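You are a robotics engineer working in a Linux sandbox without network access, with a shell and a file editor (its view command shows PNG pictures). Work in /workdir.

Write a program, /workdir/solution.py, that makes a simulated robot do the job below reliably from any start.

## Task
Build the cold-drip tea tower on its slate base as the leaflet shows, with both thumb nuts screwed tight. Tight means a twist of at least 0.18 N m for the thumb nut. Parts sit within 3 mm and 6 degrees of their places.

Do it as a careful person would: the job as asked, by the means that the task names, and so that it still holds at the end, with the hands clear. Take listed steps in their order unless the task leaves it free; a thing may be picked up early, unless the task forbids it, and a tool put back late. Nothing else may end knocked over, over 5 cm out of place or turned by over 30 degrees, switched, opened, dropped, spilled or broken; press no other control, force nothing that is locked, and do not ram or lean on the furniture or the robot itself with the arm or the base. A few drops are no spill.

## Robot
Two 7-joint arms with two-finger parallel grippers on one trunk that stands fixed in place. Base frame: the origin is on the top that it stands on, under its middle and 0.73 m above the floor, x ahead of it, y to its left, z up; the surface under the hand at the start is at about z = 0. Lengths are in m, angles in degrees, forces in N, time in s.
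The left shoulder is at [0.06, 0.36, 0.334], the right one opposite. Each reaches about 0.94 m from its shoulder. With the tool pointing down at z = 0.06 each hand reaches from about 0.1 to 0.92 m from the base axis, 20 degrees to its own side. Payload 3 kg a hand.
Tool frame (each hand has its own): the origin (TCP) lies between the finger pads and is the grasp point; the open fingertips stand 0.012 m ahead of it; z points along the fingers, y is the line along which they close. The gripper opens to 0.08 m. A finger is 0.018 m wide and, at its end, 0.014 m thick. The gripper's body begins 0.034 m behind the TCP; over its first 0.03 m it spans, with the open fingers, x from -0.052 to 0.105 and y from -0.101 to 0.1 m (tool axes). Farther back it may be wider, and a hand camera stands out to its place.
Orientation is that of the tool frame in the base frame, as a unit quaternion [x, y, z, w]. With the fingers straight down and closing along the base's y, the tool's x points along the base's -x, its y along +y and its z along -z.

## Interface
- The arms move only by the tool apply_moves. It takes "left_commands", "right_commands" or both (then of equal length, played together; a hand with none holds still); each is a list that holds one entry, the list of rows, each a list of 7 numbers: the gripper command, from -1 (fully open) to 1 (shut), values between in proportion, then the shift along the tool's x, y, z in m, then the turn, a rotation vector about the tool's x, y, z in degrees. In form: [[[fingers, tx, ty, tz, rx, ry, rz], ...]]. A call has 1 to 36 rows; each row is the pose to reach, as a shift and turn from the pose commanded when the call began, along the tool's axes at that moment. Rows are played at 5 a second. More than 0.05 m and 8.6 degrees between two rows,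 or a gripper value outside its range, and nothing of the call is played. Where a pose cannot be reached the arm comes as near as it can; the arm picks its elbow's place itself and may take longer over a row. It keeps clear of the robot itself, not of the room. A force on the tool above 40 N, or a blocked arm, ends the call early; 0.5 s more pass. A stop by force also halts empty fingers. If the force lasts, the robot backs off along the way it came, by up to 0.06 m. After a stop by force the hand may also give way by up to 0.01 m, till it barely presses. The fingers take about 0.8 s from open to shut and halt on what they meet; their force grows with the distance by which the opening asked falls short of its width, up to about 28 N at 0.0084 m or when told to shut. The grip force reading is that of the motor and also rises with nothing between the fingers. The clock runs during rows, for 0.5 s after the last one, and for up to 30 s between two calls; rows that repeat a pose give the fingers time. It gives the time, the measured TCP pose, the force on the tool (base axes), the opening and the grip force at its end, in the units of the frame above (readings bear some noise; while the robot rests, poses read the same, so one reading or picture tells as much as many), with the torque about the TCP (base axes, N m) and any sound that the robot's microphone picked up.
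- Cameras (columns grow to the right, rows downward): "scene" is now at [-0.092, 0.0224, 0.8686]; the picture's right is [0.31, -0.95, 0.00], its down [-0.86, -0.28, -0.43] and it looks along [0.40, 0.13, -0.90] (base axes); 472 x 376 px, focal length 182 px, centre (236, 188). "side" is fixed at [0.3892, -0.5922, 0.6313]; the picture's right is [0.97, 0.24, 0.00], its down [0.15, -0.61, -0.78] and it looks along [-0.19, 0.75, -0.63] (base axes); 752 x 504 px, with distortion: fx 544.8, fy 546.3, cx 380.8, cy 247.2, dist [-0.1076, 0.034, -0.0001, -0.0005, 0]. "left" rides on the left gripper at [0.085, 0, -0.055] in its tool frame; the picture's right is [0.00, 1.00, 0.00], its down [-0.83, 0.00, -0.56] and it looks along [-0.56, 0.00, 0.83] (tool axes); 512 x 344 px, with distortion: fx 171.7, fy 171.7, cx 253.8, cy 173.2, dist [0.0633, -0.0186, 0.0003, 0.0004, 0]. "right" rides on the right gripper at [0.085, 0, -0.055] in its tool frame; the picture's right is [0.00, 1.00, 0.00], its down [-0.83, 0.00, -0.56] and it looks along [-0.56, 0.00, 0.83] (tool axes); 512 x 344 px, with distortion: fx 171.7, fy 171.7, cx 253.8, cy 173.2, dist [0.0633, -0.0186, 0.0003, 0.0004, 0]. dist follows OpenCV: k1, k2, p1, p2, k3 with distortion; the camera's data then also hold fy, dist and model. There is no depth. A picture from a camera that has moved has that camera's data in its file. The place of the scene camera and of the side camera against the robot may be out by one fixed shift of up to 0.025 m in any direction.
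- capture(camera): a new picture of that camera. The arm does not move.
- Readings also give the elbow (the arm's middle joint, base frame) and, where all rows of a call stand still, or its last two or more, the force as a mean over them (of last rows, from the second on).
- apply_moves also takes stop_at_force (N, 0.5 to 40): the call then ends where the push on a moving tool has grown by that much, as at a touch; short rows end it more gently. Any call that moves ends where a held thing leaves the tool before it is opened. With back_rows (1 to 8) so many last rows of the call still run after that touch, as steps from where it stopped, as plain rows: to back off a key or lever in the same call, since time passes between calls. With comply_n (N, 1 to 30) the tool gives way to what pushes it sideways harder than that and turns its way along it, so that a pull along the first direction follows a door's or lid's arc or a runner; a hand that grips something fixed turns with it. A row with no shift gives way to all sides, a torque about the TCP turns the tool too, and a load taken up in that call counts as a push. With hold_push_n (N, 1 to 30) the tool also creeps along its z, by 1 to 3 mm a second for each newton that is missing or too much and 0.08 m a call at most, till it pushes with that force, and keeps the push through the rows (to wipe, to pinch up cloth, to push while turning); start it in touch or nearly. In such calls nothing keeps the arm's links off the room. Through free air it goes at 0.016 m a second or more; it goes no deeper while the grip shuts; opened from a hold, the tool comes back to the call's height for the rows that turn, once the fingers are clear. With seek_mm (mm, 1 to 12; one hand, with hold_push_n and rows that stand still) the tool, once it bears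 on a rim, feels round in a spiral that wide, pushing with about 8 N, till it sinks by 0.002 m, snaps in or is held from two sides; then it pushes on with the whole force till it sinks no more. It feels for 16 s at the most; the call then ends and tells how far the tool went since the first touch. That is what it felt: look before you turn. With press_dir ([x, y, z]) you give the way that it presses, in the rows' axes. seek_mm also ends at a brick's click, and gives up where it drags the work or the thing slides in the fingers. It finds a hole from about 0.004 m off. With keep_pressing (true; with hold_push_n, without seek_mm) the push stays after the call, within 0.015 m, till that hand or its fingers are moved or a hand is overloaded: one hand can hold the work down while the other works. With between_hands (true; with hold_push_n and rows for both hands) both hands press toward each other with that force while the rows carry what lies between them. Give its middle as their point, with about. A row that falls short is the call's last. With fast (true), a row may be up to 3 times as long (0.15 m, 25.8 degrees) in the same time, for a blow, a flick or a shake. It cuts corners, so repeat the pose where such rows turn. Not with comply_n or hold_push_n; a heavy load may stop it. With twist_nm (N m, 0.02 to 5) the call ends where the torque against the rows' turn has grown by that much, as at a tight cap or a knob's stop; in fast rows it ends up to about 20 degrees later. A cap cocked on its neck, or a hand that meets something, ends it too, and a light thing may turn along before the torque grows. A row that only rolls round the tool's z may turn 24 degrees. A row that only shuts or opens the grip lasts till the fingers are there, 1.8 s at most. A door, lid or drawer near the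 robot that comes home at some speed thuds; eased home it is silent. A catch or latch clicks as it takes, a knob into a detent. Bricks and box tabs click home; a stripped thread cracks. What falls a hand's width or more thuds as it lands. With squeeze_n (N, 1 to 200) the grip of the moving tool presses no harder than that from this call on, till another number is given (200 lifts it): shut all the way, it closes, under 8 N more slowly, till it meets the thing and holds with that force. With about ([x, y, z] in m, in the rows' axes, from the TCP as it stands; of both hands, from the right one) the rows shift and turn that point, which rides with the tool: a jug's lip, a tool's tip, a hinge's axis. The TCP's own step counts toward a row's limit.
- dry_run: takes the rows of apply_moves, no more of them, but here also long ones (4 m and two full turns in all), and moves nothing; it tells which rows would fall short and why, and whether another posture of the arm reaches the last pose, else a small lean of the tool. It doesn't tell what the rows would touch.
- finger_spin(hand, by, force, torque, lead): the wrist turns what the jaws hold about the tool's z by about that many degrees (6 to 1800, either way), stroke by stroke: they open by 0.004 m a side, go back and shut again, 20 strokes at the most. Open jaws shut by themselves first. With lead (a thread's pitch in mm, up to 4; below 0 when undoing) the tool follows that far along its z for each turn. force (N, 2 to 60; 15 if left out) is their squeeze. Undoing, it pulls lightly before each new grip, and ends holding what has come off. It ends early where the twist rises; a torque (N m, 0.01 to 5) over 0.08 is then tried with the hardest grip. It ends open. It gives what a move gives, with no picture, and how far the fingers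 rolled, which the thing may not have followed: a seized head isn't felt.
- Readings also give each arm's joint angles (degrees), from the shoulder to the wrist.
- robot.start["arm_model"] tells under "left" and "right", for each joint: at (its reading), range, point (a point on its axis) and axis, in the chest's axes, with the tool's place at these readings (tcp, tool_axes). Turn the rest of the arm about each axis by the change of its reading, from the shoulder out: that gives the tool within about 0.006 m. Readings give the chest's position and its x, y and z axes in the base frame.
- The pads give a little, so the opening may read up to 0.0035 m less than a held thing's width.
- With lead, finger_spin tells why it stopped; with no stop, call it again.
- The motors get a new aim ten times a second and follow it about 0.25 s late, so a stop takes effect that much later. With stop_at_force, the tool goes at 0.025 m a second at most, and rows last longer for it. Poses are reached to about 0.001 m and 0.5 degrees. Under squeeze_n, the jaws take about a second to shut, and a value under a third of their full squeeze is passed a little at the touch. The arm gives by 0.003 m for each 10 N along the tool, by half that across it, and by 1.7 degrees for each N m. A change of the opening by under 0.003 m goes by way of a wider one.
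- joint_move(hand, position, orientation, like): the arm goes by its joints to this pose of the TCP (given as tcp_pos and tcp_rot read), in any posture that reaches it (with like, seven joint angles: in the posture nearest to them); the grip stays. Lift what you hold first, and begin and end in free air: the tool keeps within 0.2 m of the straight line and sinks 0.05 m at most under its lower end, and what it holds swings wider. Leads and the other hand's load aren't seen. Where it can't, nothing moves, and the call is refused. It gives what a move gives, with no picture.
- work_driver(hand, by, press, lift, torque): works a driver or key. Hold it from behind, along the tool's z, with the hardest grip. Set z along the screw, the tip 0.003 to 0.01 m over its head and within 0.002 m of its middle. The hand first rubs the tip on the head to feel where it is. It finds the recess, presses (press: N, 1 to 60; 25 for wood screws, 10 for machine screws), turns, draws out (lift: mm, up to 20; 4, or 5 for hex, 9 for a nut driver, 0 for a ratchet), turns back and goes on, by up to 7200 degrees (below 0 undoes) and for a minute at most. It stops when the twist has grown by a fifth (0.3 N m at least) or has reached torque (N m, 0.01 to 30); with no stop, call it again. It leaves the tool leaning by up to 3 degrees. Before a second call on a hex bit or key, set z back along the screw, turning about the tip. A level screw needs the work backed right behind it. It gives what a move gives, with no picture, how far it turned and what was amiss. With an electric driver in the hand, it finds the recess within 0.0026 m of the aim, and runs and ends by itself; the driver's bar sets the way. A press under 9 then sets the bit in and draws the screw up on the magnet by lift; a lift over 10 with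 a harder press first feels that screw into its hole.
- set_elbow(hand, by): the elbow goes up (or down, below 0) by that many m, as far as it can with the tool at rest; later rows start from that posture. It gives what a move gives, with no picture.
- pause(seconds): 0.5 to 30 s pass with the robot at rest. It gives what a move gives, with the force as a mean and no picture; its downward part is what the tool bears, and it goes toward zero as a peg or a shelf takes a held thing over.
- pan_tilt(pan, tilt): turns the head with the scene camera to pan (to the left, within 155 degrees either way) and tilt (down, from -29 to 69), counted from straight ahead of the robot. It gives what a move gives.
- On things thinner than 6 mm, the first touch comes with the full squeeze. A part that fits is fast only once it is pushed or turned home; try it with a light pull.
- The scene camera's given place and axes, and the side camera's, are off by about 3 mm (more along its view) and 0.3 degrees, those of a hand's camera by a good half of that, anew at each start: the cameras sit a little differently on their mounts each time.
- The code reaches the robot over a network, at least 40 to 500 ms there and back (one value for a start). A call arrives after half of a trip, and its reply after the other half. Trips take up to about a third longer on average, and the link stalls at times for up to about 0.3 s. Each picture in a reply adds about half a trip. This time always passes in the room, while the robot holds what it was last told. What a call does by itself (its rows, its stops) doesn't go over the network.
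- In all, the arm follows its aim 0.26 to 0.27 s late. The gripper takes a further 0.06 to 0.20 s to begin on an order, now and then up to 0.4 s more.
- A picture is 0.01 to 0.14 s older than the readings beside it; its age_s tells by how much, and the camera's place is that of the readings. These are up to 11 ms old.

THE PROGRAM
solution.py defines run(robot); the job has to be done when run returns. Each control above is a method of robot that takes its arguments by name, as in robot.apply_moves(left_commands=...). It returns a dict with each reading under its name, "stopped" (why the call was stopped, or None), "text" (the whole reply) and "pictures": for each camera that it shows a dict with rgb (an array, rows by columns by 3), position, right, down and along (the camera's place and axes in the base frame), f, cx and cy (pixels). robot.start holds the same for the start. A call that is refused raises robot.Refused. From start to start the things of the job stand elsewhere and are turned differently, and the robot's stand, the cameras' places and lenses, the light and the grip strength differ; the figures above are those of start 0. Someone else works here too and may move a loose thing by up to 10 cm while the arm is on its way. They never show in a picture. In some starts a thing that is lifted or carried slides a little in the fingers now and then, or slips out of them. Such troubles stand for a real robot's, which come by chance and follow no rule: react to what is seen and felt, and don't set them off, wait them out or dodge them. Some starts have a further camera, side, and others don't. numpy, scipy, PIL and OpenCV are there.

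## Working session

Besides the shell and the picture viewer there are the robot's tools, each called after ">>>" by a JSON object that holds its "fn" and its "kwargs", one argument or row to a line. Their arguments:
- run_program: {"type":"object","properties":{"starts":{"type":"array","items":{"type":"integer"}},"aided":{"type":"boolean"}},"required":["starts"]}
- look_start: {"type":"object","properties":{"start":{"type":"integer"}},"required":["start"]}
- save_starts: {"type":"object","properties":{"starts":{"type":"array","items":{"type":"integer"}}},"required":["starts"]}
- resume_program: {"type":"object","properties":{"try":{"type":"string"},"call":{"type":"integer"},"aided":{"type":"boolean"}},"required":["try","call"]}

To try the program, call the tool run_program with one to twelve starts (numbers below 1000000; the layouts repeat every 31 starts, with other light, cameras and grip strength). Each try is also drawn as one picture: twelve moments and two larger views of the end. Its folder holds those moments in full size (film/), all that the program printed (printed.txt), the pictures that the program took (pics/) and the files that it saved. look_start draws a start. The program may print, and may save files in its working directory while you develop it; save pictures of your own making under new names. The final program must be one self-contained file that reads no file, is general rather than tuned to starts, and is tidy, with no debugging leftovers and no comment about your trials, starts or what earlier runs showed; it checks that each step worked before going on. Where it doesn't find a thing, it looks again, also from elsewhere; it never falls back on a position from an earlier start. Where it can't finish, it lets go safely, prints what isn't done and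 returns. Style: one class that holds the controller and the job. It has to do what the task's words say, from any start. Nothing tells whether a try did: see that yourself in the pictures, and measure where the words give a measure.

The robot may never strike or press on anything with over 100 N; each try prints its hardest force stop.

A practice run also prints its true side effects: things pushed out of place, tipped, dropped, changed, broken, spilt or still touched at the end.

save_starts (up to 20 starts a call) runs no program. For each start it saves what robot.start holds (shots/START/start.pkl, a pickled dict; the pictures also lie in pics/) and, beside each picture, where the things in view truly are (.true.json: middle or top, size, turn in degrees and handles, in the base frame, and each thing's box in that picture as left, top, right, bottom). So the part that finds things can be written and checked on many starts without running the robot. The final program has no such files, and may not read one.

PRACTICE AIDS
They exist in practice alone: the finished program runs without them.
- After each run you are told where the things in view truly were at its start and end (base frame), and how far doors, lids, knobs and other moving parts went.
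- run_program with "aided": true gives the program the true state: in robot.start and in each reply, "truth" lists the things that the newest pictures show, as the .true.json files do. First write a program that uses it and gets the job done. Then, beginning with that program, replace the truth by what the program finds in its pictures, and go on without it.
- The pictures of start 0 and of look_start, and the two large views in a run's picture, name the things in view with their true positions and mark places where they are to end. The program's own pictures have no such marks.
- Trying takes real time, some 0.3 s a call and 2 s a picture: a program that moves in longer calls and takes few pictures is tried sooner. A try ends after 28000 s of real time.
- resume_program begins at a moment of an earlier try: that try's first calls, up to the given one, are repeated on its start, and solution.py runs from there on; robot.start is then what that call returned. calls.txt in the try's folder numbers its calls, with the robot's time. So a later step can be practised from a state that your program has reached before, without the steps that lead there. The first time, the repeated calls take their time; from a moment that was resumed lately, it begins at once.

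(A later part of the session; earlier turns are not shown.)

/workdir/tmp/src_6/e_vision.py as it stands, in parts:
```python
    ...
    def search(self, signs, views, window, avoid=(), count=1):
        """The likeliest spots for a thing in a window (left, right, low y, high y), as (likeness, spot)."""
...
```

>>> {"fn": "run_program", "kwargs": {
  "starts": [1000,1001,1002,1003,1004,1005,1006,1007,1008,1009,1010,1011]
}}

```text
start 1000: the program ran to its end; ended at 1406 s after 487 calls; force stops 0; side effects: none; picture: runs/045_start1000/film.png
truly, at the start (base frame, m): slate base middle [0.293, 0.034, 0.07], turned -178.0 degrees; carafe middle [0.327, 0.173, 0.04], turned 154.0 degrees; pillar middle [0.47, 0.094, 0.045], turned -178.0 degrees; pillar middle [0.125, 0.018, 0.045], turned 172.0 degrees; yoke middle [0.453, 0.308, 0.007], turned -96.0 degrees; leaf chamber middle [0.124, 0.151, 0.034], turned -109.0 degrees; filter middle [0.213, 0.237, 0.039], turned 165.0 degrees; drip valve middle [0.311, -0.154, 0.02], turned -176.0 degrees; water globe middle [0.486, -0.2, 0.037], turned -96.0 degrees; globe lid middle [0.304, -0.312, 0.014], turned 11.0 degrees; thumb nut middle [0.216, 0.317, 0.011], turned -77.0 degrees; thumb nut middle [0.447, 0.048, 0.011], turned 73.0 degrees; leaflet middle [0.645, 0.081, 0.133], turned -89.0 degrees
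truly, at the end (base frame, m): slate base middle [0.293, 0.034, 0.07], turned -180.0 degrees; carafe middle [0.294, 0.035, 0.06], turned 125.0 degrees; pillar middle [0.363, 0.034, 0.065], turned -165.0 degrees; pillar middle [0.224, 0.035, 0.065], turned -176.0 degrees; yoke middle [0.293, 0.034, 0.117], turned 180.0 degrees; leaf chamber middle [0.293, 0.035, 0.138], turned -158.0 degrees; filter middle [0.293, 0.036, 0.148], turned 85.0 degrees; drip valve middle [0.293, 0.035, 0.184], turned -166.0 degrees; water globe middle [0.293, 0.035, 0.231], turned -55.0 degrees; globe lid middle [0.292, 0.035, 0.274], turned 47.0 degrees; thumb nut middle [0.363, 0.034, 0.134], turned 149.0 degrees; thumb nut middle [0.223, 0.034, 0.134], turned 14.0 degrees
The tower is built and both thumb nuts are tight.

start 1001: the program ran to its end; ended at 1233 s after 452 calls; force stops 0; side effects: none; picture: runs/045_start1001/film.png
truly, at the start (base frame, m): slate base middle [0.254, 0.014, 0.07], turned -110.0 degrees; carafe middle [0.264, 0.285, 0.04], turned 86.0 degrees; pillar middle [0.384, 0.121, 0.045], turned 123.0 degrees; pillar middle [0.156, -0.22, 0.045], turned -177.0 degrees; yoke middle [0.478, 0.166, 0.007], turned -90.0 degrees; leaf chamber middle [0.141, 0.191, 0.034], turned -75.0 degrees; filter middle [0.458, -0.11, 0.039], turned -139.0 degrees; drip valve middle [0.361, -0.204, 0.02], turned -38.0 degrees; water globe middle [0.456, 0.015, 0.037], turned -24.0 degrees; globe lid middle [0.314, -0.35, 0.014], turned 60.0 degrees; thumb nut middle [0.238, 0.164, 0.011], turned -21.0 degrees; thumb nut middle [0.24, -0.139, 0.011], turned -175.0 degrees; leaflet middle [0.636, -0.022, 0.133], turned -92.0 degrees
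truly, at the end (base frame, m): slate base middle [0.253, 0.014, 0.07], turned -113.0 degrees; carafe middle [0.254, 0.013, 0.06], turned -17.0 degrees; pillar middle [0.279, 0.079, 0.065], turned 142.0 degrees; pillar middle [0.227, -0.051, 0.065], turned -164.0 degrees; yoke middle [0.253, 0.014, 0.117], turned -112.0 degrees; leaf chamber middle [0.254, 0.014, 0.138], turned -137.0 degrees; filter middle [0.254, 0.014, 0.148], turned -101.0 degrees; drip valve middle [0.254, 0.014, 0.184], turned -41.0 degrees; water globe middle [0.254, 0.015, 0.231], turned 4.0 degrees; globe lid middle [0.254, 0.014, 0.274], turned 137.0 degrees; thumb nut middle [0.28, 0.079, 0.134], turned -30.0 degrees; thumb nut middle [0.226, -0.051, 0.134], turned -145.0 degrees
The tower is built and both thumb nuts are tight.

start 1002: the program ran to its end; ended at 1295 s after 494 calls; force stops 0; side effects: none; picture: runs/045_start1002/film.png
truly, at the start (base frame, m): slate base middle [0.215, 0.076, 0.07], turned 108.0 degrees; carafe middle [0.21, 0.345, 0.04], turned 107.0 degrees; pillar middle [0.272, -0.074, 0.045], turned -137.0 degrees; pillar middle [0.225, -0.137, 0.045], turned -34.0 degrees; yoke middle [0.427, 0.197, 0.007], turned -90.0 degrees; leaf chamber middle [-0.012, 0.197, 0.034], turned -91.0 degrees; filter middle [0.206, -0.244, 0.039], turned -90.0 degrees; drip valve middle [0.416, 0.048, 0.02], turned 18.0 degrees; water globe middle [0.356, -0.228, 0.037], turned -61.0 degrees; globe lid middle [0.089, -0.171, 0.014], turned 56.0 degrees; thumb nut middle [0.313, 0.255, 0.011], turned 108.0 degrees; thumb nut middle [0.442, -0.092, 0.011], turned -22.0 degrees; leaflet middle [0.594, -0.062, 0.133], turned -88.0 degrees
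truly, at the end (base frame, m): slate base middle [0.215, 0.075, 0.07], turned 106.0 degrees; carafe middle [0.215, 0.075, 0.06], turned 72.0 degrees; pillar middle [0.234, 0.008, 0.065], turned -96.0 degrees; pillar middle [0.197, 0.142, 0.065], turned 30.0 degrees; yoke middle [0.215, 0.075, 0.117], turned -75.0 degrees; leaf chamber middle [0.215, 0.076, 0.138], turned -86.0 degrees; filter middle [0.214, 0.076, 0.148], turned -154.0 degrees; drip valve middle [0.215, 0.075, 0.184], turned 53.0 degrees; water globe middle [0.216, 0.075, 0.231], turned -65.0 degrees; globe lid middle [0.216, 0.076, 0.274], turned -38.0 degrees; thumb nut middle [0.196, 0.142, 0.134], turned 103.0 degrees; thumb nut middle [0.234, 0.007, 0.134], turned 26.0 degrees
The tower is built and both thumb nuts are tight.

start 1003: the program ran to its end; ended at 1328 s after 511 calls; force stops 0; side effects: none; picture: runs/045_start1003/film.png
truly, at the start (base frame, m): slate base middle [0.325, -0.07, 0.07], turned -90.0 degrees; carafe middle [0.197, -0.171, 0.04], turned 108.0 degrees; pillar middle [0.316, 0.272, 0.045], turned 153.0 degrees; pillar middle [0.447, -0.197, 0.045], turned -86.0 degrees; yoke middle [0.473, 0.236, 0.007], turned -93.0 degrees; leaf chamber middle [0.112, 0.127, 0.034], turned -43.0 degrees; filter middle [0.298, -0.31, 0.039], turned -72.0 degrees; drip valve middle [0.073, -0.18, 0.02], turned -21.0 degrees; water globe middle [0.484, -0.061, 0.037], turned 88.0 degrees; globe lid middle [0.4, -0.404, 0.014], turned -143.0 degrees; thumb nut middle [0.442, 0.042, 0.011], turned 64.0 degrees; thumb nut middle [0.351, -0.221, 0.011], turned 53.0 degrees; leaflet middle [0.643, -0.094, 0.133], turned -90.0 degrees
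truly, at the end (base frame, m): slate base middle [0.324, -0.068, 0.07], turned -91.0 degrees; carafe middle [0.325, -0.069, 0.06], turned 177.0 degrees; pillar middle [0.326, 0.002, 0.065], turned 169.0 degrees; pillar middle [0.323, -0.138, 0.065], turned -106.0 degrees; yoke middle [0.325, -0.068, 0.117], turned -91.0 degrees; leaf chamber middle [0.325, -0.068, 0.138], turned -4.0 degrees; filter middle [0.325, -0.068, 0.148], turned -6.0 degrees; drip valve middle [0.325, -0.069, 0.184], turned -123.0 degrees; water globe middle [0.324, -0.069, 0.231], turned 97.0 degrees; globe lid middle [0.325, -0.07, 0.274], turned -13.0 degrees; thumb nut middle [0.325, 0.002, 0.134], turned 31.0 degrees; thumb nut middle [0.323, -0.138, 0.134], turned 82.0 degrees
Setback: the lid slipped out of the fingers
The tower is built and both thumb nuts are tight.

start 1004: the program ran to its end; ended at 1279 s after 494 calls; force stops 0; side effects: none; picture: runs/045_start1004/film.png
truly, at the start (base frame, m): slate base middle [0.383, -0.011, 0.07], turned -178.0 degrees; carafe middle [0.122, 0.162, 0.04], turned 110.0 degrees; pillar middle [0.323, -0.166, 0.045], turned 10.0 degrees; pillar middle [0.115, -0.231, 0.045], turned -81.0 degrees; yoke middle [0.493, 0.224, 0.007], turned -92.0 degrees; leaf chamber middle [0.373, 0.295, 0.034], turned 85.0 degrees; filter middle [0.449, -0.327, 0.039], turned -83.0 degrees; drip valve middle [0.232, -0.23, 0.02], turned -25.0 degrees; water globe middle [0.41, -0.151, 0.037], turned -173.0 degrees; globe lid middle [0.341, -0.305, 0.014], turned -175.0 degrees; thumb nut middle [0.371, 0.189, 0.011], turned 160.0 degrees; thumb nut middle [0.491, -0.144, 0.011], turned -104.0 degrees; leaflet middle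 [0.651, 0.015, 0.133], turned -90.0 degrees
truly, at the end (base frame, m): slate base middle [0.381, -0.011, 0.07], turned -179.0 degrees; carafe middle [0.382, -0.011, 0.06], turned -7.0 degrees; pillar middle [0.311, -0.013, 0.065], turned 16.0 degrees; pillar middle [0.451, -0.011, 0.065], turned -139.0 degrees; yoke middle [0.382, -0.012, 0.117], turned -179.0 degrees; leaf chamber middle [0.382, -0.012, 0.138], turned 57.0 degrees; filter middle [0.381, -0.012, 0.148], turned -32.0 degrees; drip valve middle [0.381, -0.012, 0.184], turned 36.0 degrees; water globe middle [0.381, -0.012, 0.231], turned 175.0 degrees; globe lid middle [0.382, -0.012, 0.274], turned -153.0 degrees; thumb nut middle [0.311, -0.013, 0.134], turned 111.0 degrees; thumb nut middle [0.451, -0.01, 0.134], turned -79.0 degrees
The tower is built and both thumb nuts are tight.

start 1005: the program ran to its end; ended at 1308 s after 500 calls; force stops 0; side effects: none; picture: runs/045_start1005/film.png
truly, at the start (base frame, m): slate base middle [0.29, 0.198, 0.07], turned -84.0 degrees; carafe middle [0.365, 0.375, 0.04], turned -61.0 degrees; pillar middle [0.096, 0.167, 0.045], turned 81.0 degrees; pillar middle [0.493, 0.143, 0.045], turned 130.0 degrees; yoke middle [0.484, 0.388, 0.007], turned -93.0 degrees; leaf chamber middle [0.19, 0.561, 0.034], turned 34.0 degrees; filter middle [0.457, 0.206, 0.039], turned -156.0 degrees; drip valve middle [0.325, 0.01, 0.02], turned 35.0 degrees; water globe middle [0.463, -0.131, 0.037], turned -23.0 degrees; globe lid middle [0.245, -0.144, 0.014], turned 39.0 degrees; thumb nut middle [0.229, 0.462, 0.011], turned -33.0 degrees; thumb nut middle [0.191, -0.048, 0.011], turned 43.0 degrees; leaflet middle [0.644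, 0.187, 0.133], turned -91.0 degrees
truly, at the end (base frame, m): slate base middle [0.291, 0.201, 0.07], turned -86.0 degrees; carafe middle [0.291, 0.202, 0.06], turned -77.0 degrees; pillar middle [0.286, 0.271, 0.065], turned 56.0 degrees; pillar middle [0.296, 0.131, 0.065], turned -101.0 degrees; yoke middle [0.291, 0.201, 0.117], turned 94.0 degrees; leaf chamber middle [0.292, 0.202, 0.138], turned -70.0 degrees; filter middle [0.292, 0.201, 0.148], turned -152.0 degrees; drip valve middle [0.292, 0.201, 0.184], turned 38.0 degrees; water globe middle [0.291, 0.202, 0.231], turned 10.0 degrees; globe lid middle [0.291, 0.203, 0.274], turned 73.0 degrees; thumb nut middle [0.286, 0.271, 0.134], turned -130.0 degrees; thumb nut middle [0.295, 0.131, 0.134], turned 167.0 degrees
The tower is built and both thumb nuts are tight.

start 1006: the program ran to its end; ended at 1473 s after 609 calls; force stops 0; side effects: none; picture: runs/045_start1006/film.png
truly, at the start (base frame, m): slate base middle [0.25, 0.099, 0.07], turned 160.0 degrees; carafe middle [0.179, 0.469, 0.04], turned -25.0 degrees; pillar middle [0.283, 0.245, 0.045], turned -87.0 degrees; pillar middle [0.137, -0.099, 0.045], turned -52.0 degrees; yoke middle [0.449, 0.264, 0.007], turned -82.0 degrees; leaf chamber middle [0.337, 0.317, 0.034], turned 64.0 degrees; filter middle [0.257, -0.184, 0.039], turned -111.0 degrees; drip valve middle [0.586, -0.163, 0.02], turned -33.0 degrees; water globe middle [0.414, -0.068, 0.037], turned -103.0 degrees; globe lid middle [0.432, -0.166, 0.014], turned -28.0 degrees; thumb nut middle [0.339, 0.227, 0.011], turned 44.0 degrees; thumb nut middle [0.359, -0.272, 0.011], turned -18.0 degrees; leaflet middle [0.643, 0.107,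 0.133], turned -91.0 degrees
truly, at the end (base frame, m): slate base middle [0.25, 0.098, 0.07], turned 158.0 degrees; carafe middle [0.25, 0.099, 0.06], turned -17.0 degrees; pillar middle [0.314, 0.073, 0.065], turned -157.0 degrees; pillar middle [0.184, 0.125, 0.065], turned 6.0 degrees; yoke middle [0.25, 0.099, 0.117], turned 158.0 degrees; leaf chamber middle [0.25, 0.099, 0.138], turned 2.0 degrees; filter middle [0.25, 0.099, 0.148], turned -93.0 degrees; drip valve middle [0.25, 0.1, 0.184], turned -55.0 degrees; water globe middle [0.249, 0.099, 0.231], turned -75.0 degrees; globe lid middle [0.249, 0.099, 0.274], turned 10.0 degrees; thumb nut middle [0.315, 0.072, 0.134], turned 153.0 degrees; thumb nut middle [0.184, 0.124, 0.134], turned 35.0 degrees
Setback: the thumb nut is not where it was
The tower is built and both thumb nuts are tight.

start 1007: the program ran to its end; ended at 2196 s after 1062 calls; force stops 0; side effects: none; picture: runs/045_start1007/film.png
truly, at the start (base frame, m): slate base middle [0.323, 0.154, 0.07], turned 93.0 degrees; carafe middle [0.4, 0.333, 0.04], turned 11.0 degrees; pillar middle [0.433, 0.167, 0.045], turned 126.0 degrees; pillar middle [0.373, -0.225, 0.045], turned -30.0 degrees; yoke middle [0.34, 0.576, 0.007], turned -30.0 degrees; leaf chamber middle [0.133, 0.524, 0.034], turned -135.0 degrees; filter middle [0.217, 0.302, 0.039], turned -113.0 degrees; drip valve middle [0.452, -0.072, 0.02], turned 173.0 degrees; water globe middle [0.273, -0.176, 0.037], turned 78.0 degrees; globe lid middle [0.505, -0.167, 0.014], turned 4.0 degrees; thumb nut middle [0.261, 0.401, 0.011], turned 31.0 degrees; thumb nut middle [0.164, 0.106, 0.011], turned 174.0 degrees; leaflet middle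 [0.608, 0.268, 0.133], turned -85.0 degrees
truly, at the end (base frame, m): slate base middle [0.322, 0.152, 0.07], turned 92.0 degrees; carafe middle [0.321, 0.153, 0.06], turned -27.0 degrees; pillar middle [0.324, 0.082, 0.065], turned 77.0 degrees; pillar middle [0.319, 0.222, 0.065], turned 47.0 degrees; yoke middle [0.322, 0.153, 0.117], turned -88.0 degrees; leaf chamber middle [0.322, 0.153, 0.138], turned -3.0 degrees; filter middle [0.322, 0.153, 0.148], turned -78.0 degrees; drip valve middle [0.321, 0.153, 0.184], turned 164.0 degrees; water globe middle [0.32, 0.154, 0.231], turned 110.0 degrees; globe lid middle [0.321, 0.154, 0.274], turned 49.0 degrees; thumb nut middle [0.319, 0.222, 0.134], turned -164.0 degrees; thumb nut middle [0.325, 0.083, 0.134], turned 138.0 degrees
Setback: the yoke did not go in
Setback: the yoke is not where it seemed to be
Setback: the thumb nut slipped out of the fingers
Setback: the filter slipped out of the fingers
The tower is built and both thumb nuts are tight.

start 1008: the program ran to its end; ended at 1409 s after 516 calls; force stops 0; side effects: none; picture: runs/045_start1008/film.png
truly, at the start (base frame, m): slate base middle [0.355, 0.117, 0.07], turned -89.0 degrees; carafe middle [0.257, 0.326, 0.04], turned -117.0 degrees; pillar middle [0.5, 0.136, 0.045], turned -104.0 degrees; pillar middle [0.145, 0.062, 0.045], turned 84.0 degrees; yoke middle [0.413, 0.466, 0.007], turned 135.0 degrees; leaf chamber middle [0.195, 0.128, 0.034], turned -10.0 degrees; filter middle [0.216, -0.16, 0.039], turned 10.0 degrees; drip valve middle [0.119, -0.122, 0.02], turned 112.0 degrees; water globe middle [0.476, 0.029, 0.037], turned -102.0 degrees; globe lid middle [0.387, -0.182, 0.014],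 turned -75.0 degrees; thumb nut middle [0.497, 0.246, 0.011], turned -132.0 degrees; thumb nut middle [0.176, -0.004, 0.011], turned -49.0 degrees; leaflet middle [0.64, 0.055, 0.133], turned -92.0 degrees
truly, at the end (base frame, m): slate base middle [0.354, 0.117, 0.07], turned -92.0 degrees; carafe middle [0.355, 0.117, 0.06], turned -174.0 degrees; pillar middle [0.351, 0.048, 0.065], turned -39.0 degrees; pillar middle [0.357, 0.187, 0.065], turned 103.0 degrees; yoke middle [0.354, 0.117, 0.117], turned 88.0 degrees; leaf chamber middle [0.354, 0.118, 0.138], turned 9.0 degrees; filter middle [0.354, 0.118, 0.148], turned 38.0 degrees; drip valve middle [0.354, 0.118, 0.184], turned 89.0 degrees; water globe middle [0.354, 0.119, 0.231], turned 176.0 degrees; globe lid middle [0.354, 0.118, 0.274], turned -57.0 degrees; thumb nut middle [0.352, 0.048, 0.134], turned 156.0 degrees; thumb nut middle [0.356, 0.187, 0.134], turned -147.0 degrees
Setback: the thumb nut slipped out of the fingers
The tower is built and both thumb nuts are tight.

start 1009: the program ran to its end; ended at 1129 s after 458 calls; force stops 0; side effects: none; picture: runs/045_start1009/film.png
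truly, at the start (base frame, m): slate base middle [0.237, 0.088, 0.07], turned 20.0 degrees; carafe middle [0.428, 0.016, 0.04], turned 125.0 degrees; pillar middle [0.07, 0.139, 0.045], turned -151.0 degrees; pillar middle [0.369, 0.236, 0.045], turned 36.0 degrees; yoke middle [0.407, 0.373, 0.007], turned -141.0 degrees; leaf chamber middle [0.201, 0.457, 0.034], turned -75.0 degrees; filter middle [0.478, -0.16, 0.039], turned 107.0 degrees; drip valve middle [0.15, -0.109, 0.02], turned 118.0 degrees; water globe middle [0.346, -0.151, 0.037], turned -79.0 degrees; globe lid middle [0.257, -0.249, 0.014], turned 162.0 degrees; thumb nut middle [0.247, 0.256, 0.011], turned -103.0 degrees; thumb nut middle [0.221, -0.053, 0.011], turned -85.0 degrees; leaflet middle [0.643, 0.082, 0.133], turned -91.0 degrees
truly, at the end (base frame, m): slate base middle [0.236, 0.085, 0.07], turned 18.0 degrees; carafe middle [0.236, 0.085, 0.06], turned 144.0 degrees; pillar middle [0.17, 0.063, 0.065], turned -133.0 degrees; pillar middle [0.302, 0.107, 0.065], turned 5.0 degrees; yoke middle [0.236, 0.085, 0.117], turned -162.0 degrees; leaf chamber middle [0.236, 0.086, 0.138], turned -45.0 degrees; filter middle [0.236, 0.085, 0.148], turned 145.0 degrees; drip valve middle [0.235, 0.085, 0.184], turned 136.0 degrees; water globe middle [0.235, 0.085, 0.231], turned -81.0 degrees; globe lid middle [0.235, 0.086, 0.274], turned -160.0 degrees; thumb nut middle [0.302, 0.107, 0.134], turned -137.0 degrees; thumb nut middle [0.17, 0.063, 0.134], turned -103.0 degrees
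The tower is built and both thumb nuts are tight.

start 1010: the program ran to its end; ended at 1311 s after 462 calls; force stops 0; side effects: none; picture: runs/045_start1010/film.png
truly, at the start (base frame, m): slate base middle [0.408, 0.146, 0.07], turned -170.0 degrees; carafe middle [0.367, 0.329, 0.04], turned -66.0 degrees; pillar middle [0.267, 0.294, 0.045], turned 167.0 degrees; pillar middle [0.579, -0.098, 0.045], turned 116.0 degrees; yoke middle [0.473, 0.499, 0.007], turned -102.0 degrees; filter middle [0.246, -0.122, 0.039], turned 64.0 degrees; drip valve middle [0.241, 0.017, 0.02], turned 1.0 degrees; water globe middle [0.344, -0.087, 0.037], turned -100.0 degrees; globe lid middle [0.493, -0.058, 0.014], turned 49.0 degrees; thumb nut middle [0.312, 0.472, 0.011], turned 87.0 degrees; thumb nut middle [0.237, 0.105, 0.011], turned -30.0 degrees; leaflet middle [0.649, 0.173, 0.133], turned -91.0 degrees
truly, at the end (base frame, m): slate base middle [0.407, 0.145, 0.07], turned -170.0 degrees; carafe middle [0.408, 0.144, 0.06], turned -75.0 degrees; pillar middle [0.338, 0.133, 0.065], turned 67.0 degrees; pillar middle [0.477, 0.157, 0.065], turned 55.0 degrees; yoke middle [0.407, 0.145, 0.117], turned 10.0 degrees; leaf chamber middle [0.408, 0.145, 0.138], turned 15.0 degrees; filter middle [0.407, 0.145, 0.148], turned 64.0 degrees; drip valve middle [0.407, 0.146, 0.184], turned -30.0 degrees; water globe middle [0.408, 0.146, 0.231], turned -70.0 degrees; globe lid middle [0.408, 0.145, 0.274], turned 79.0 degrees; thumb nut middle [0.476, 0.157, 0.134], turned 20.0 degrees; thumb nut middle [0.339, 0.133, 0.134], turned -37.0 degrees
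The tower is built and both thumb nuts are tight.

start 1011: the program ran to its end; ended at 1166 s after 503 calls; force stops 0; side effects: none; picture: runs/045_start1011/film.png
truly, at the start (base frame, m): slate base middle [0.325, 0.073, 0.07], turned -177.0 degrees; carafe middle [0.313, 0.212, 0.04], turned 17.0 degrees; pillar middle [0.18, 0.26, 0.045], turned -153.0 degrees; pillar middle [0.11, 0.046, 0.045], turned 36.0 degrees; yoke middle [0.468, 0.382, 0.007], turned 67.0 degrees; leaf chamber middle [0.269, 0.481, 0.034], turned 16.0 degrees; filter middle [0.297, -0.303, 0.039], turned 172.0 degrees; drip valve middle [0.159, -0.189, 0.02], turned 114.0 degrees; water globe middle [0.462, -0.226, 0.037], turned 170.0 degrees; globe lid middle [0.238, -0.076, 0.014], turned -132.0 degrees; thumb nut middle [0.082, 0.129, 0.011], turned 118.0 degrees; thumb nut middle [0.181, 0.017, 0.011], turned -44.0 degrees; leaflet middle [0.597, 0.055, 0.133], turned -89.0 degrees
truly, at the end (base frame, m): slate base middle [0.325, 0.071, 0.07], turned -178.0 degrees; carafe middle [0.326, 0.07, 0.06], turned 19.0 degrees; pillar middle [0.395, 0.072, 0.065], turned -108.0 degrees; pillar middle [0.255, 0.069, 0.065], turned 16.0 degrees; yoke middle [0.326, 0.07, 0.117], turned -178.0 degrees; leaf chamber middle [0.325, 0.07, 0.138], turned 18.0 degrees; filter middle [0.324, 0.071, 0.148], turned -149.0 degrees; drip valve middle [0.325, 0.07, 0.184], turned 176.0 degrees; water globe middle [0.325, 0.07, 0.231], turned -149.0 degrees; globe lid middle [0.325, 0.071, 0.274], turned -120.0 degrees; thumb nut middle [0.395, 0.073, 0.134], turned 16.0 degrees; thumb nut middle [0.255, 0.069, 0.134], turned -43.0 degrees
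The tower is built and both thumb nuts are tight.
```

View /workdir/runs/045_start1007/film.png

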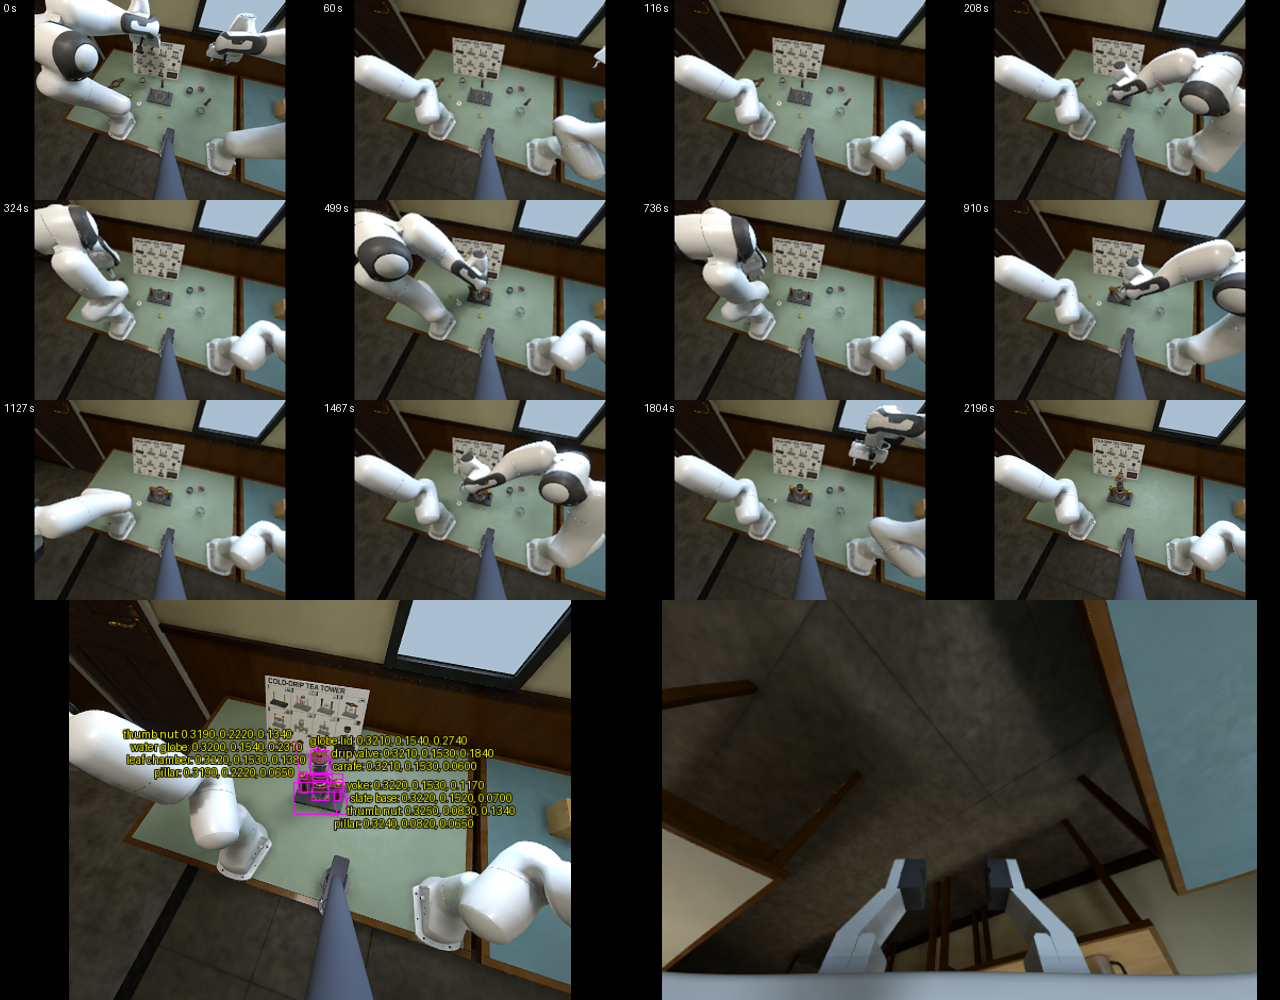

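```bash
cd /workdir && ls runs/045_start1007 | head; ls runs/045_start1007/pics | head -4; grep -n -i "twist_nm" runs/045_start1007/calls.txt | cut -c1-330; cat > tmp/pl.py <<'P'
import sys,glob,re,collections,numpy as np
P=collections.defaultdict(list)
for f in sorted(sum((glob.glob(f'runs/{p}/log.txt') for p in sys.argv[1:]),[])):
    b=h=None
    for l in open(f):
        m=re.search(r"BASE \[.*\] err (\[[^]]*\])",l)
        if m: b=eval(m[1])
        m=re.search(r"HOLD .* err (\[[^]]*\])",l)
        if m: h=eval(m[1])[:2]
        m=re.search(r"PLACED ([a-z ]+) (\[[^]]*\])",l)
        if m and b and h: P[m[1]].append(eval(m[2])+b+h)
np.set_printoptions(precision=2,suppress=True)
for k,v in P.items():
    v=np.array(v); r=np.hypot(*v[:,:2].T); v=v[r<6]; print(f'{k:13}',len(v),'mean',v.mean(0),'sd',v.std(0),'worst',np.sort(r)[-4:])
P
python3 tmp/pl.py '030_*' '036_*' '040_*'
```

```text
calls.txt
film
film.png
pics
printed.txt
solution.py
000_left.json
000_left.png
000_right.json
000_right.png
carafe        36 mean [ 0.03  0.08  0.03 -0.14 -0.06 -0.09] sd [0.55 0.6  0.53 0.56 0.45 0.68] worst [1.   1.   1.41 1.41]
pillar        69 mean [-0.01 -0.11  0.03 -0.07  0.06 -0.17] sd [0.54 0.64 0.74 0.79 0.84 0.75] worst [1.5  1.5  1.58 1.6 ]
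yoke          34 mean [ 0.15 -0.15 -0.13 -0.22 -0.25 -0.16] sd [0.69 0.49 0.66 0.66 0.8  0.71] worst [1.   1.   1.41 1.41]
thumb nut     127 mean [-0.06  0.01  0.14 -0.1   0.   -0.25] sd [0.48 0.46 0.77 0.72 0.56 0.72] worst [1.3  1.33 1.35 1.36]
leaf chamber  30 mean [ 0.2   0.17 -0.16 -0.02 -0.03 -0.13] sd [0.65 0.64 0.63 0.68 0.53 0.74] worst [1.41 1.41 1.41 2.24]
filter        30 mean [ 0.07  0.1  -0.17 -0.   -0.12 -0.3 ] sd [0.57 0.98 0.55 0.72 0.58 0.66] worst [2.   2.   2.   2.24]
drip valve    29 mean [ 0.55  0.07  0.28  0.04 -0.11 -0.12] sd [0.67 0.94 0.51 0.63 0.7  0.58] worst [2.   2.   2.24 2.24]
water globe   29 mean [-0.17  0.45 -0.21  0.1   0.11 -0.19] sd [0.75 0.77 0.66 0.73 0.65 0.7 ] worst [1.41 1.41 2.   2.  ]
lid           29 mean [ 0.14  0.41 -0.11  0.16 -0.05 -0.23] sd [0.73 0.97 0.61 0.73 0.64 0.66] worst [2.   2.   2.24 2.24]
```

```bash
cd /workdir && sed -n '1,3p' runs/045_start1007/calls.txt | cut -c1-200; grep -c . runs/045_start1007/calls.txt; grep -i -E "torque|twist" runs/045_start1007/calls.txt | cut -c1-250 | head; echo; grep -h -B4 "TIGHTEN" runs/040_start{99,100,103}/log.txt | grep -E "twist_nm|TIGHTEN" | sed -E "s/ q \[[^]]*\]//" | cut -c1-330
```

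```text
1 1.0 s apply_moves
2 2.4 s apply_moves
3 10.3 s apply_moves
1059

 239  628.1     l 21r {'twist_nm': 0.36} p [349.0, -103.5, 143.9] [11.9, 0.2] F [0.7, 1.9, 1.1] T [-0.05, -0.03, -0.02] w 0.026 33.0 stopped in row 9 (left hand): the torque grew by the amount asked; the commanded pose is now th 
 240  629.6 TIGHTEN 0.36 stopped in row 9 (left hand): the torque grew by the amount asked; the commanded pose is now the measured one
 304  877.9     r 21r {'twist_nm': 0.36} p [337.2, 36.6, 144.1] [-149.6, -0.1] F [-1.5, -0.6, 1.7] T [-0.13, -0.06, -0.14] w 0.0258 33.0 stopped in row 11 (right hand): the torque grew by the amount asked; the commanded pose is now  
 305  878.9 TIGHTEN 0.36 stopped in row 11 (right hand): the torque grew by the amount asked; the commanded pose is now the measured one
 765 2109.5     l 21r {'twist_nm': 0.36} p [323.6, -90.1, 144.6] [20.2, 0.0] F [1.0, -1.3, 0.0] T [-0.04, 0.05, -0.08] w 0.0257 24.5 stopped in row 4 (left hand): the torque grew by the amount asked; the commanded pose is now th 
 766 2110.9 TIGHTEN 0.36 stopped in row 4 (left hand): the torque grew by the amount asked; the commanded pose is now the measured one
 833 2388.0     r 21r {'twist_nm': 0.36} p [327.1, 51.4, 143.8] [-140.5, -0.1] F [-0.4, -0.3, 0.0] T [0.02, -0.06, -0.14] w 0.0261 23.7 stopped in row 8 (right hand): the torque grew by the amount asked; the commanded pose is now t 
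 834 2389.7 TIGHTEN 0.36 stopped in row 8 (right hand): the torque grew by the amount asked; the commanded pose is now the measured one
 238  659.4     r 21r {'twist_nm': 0.36} p [234.3, 6.4, 144.6] [-139.0, -0.0] F [-1.3, 1.0, 0.8] T [0.06, 0.05, -0.14] w 0.0256 40.0 stopped in row 11 (right hand): the torque grew by the amount asked; the commanded pose is now  
 239  660.5 TIGHTEN 0.36 stopped in row 11 (right hand): the torque grew by the amount asked; the commanded pose is now the measured one
 312  906.1     r 21r {'twist_nm': 0.36} p [196.5, 142.0, 144.9] [-133.3, 0.1] F [-0.9, 1.5, -0.2] T [-0.11, -0.12, 0.03] w 0.0259 39.8 stopped in row 13 (right hand): the torque grew by the amount asked; the commanded pose is now  
 313  907.8 TIGHTEN 0.36 stopped in row 13 (right hand): the torque grew by the amount asked; the commanded pose is now the measured one
```

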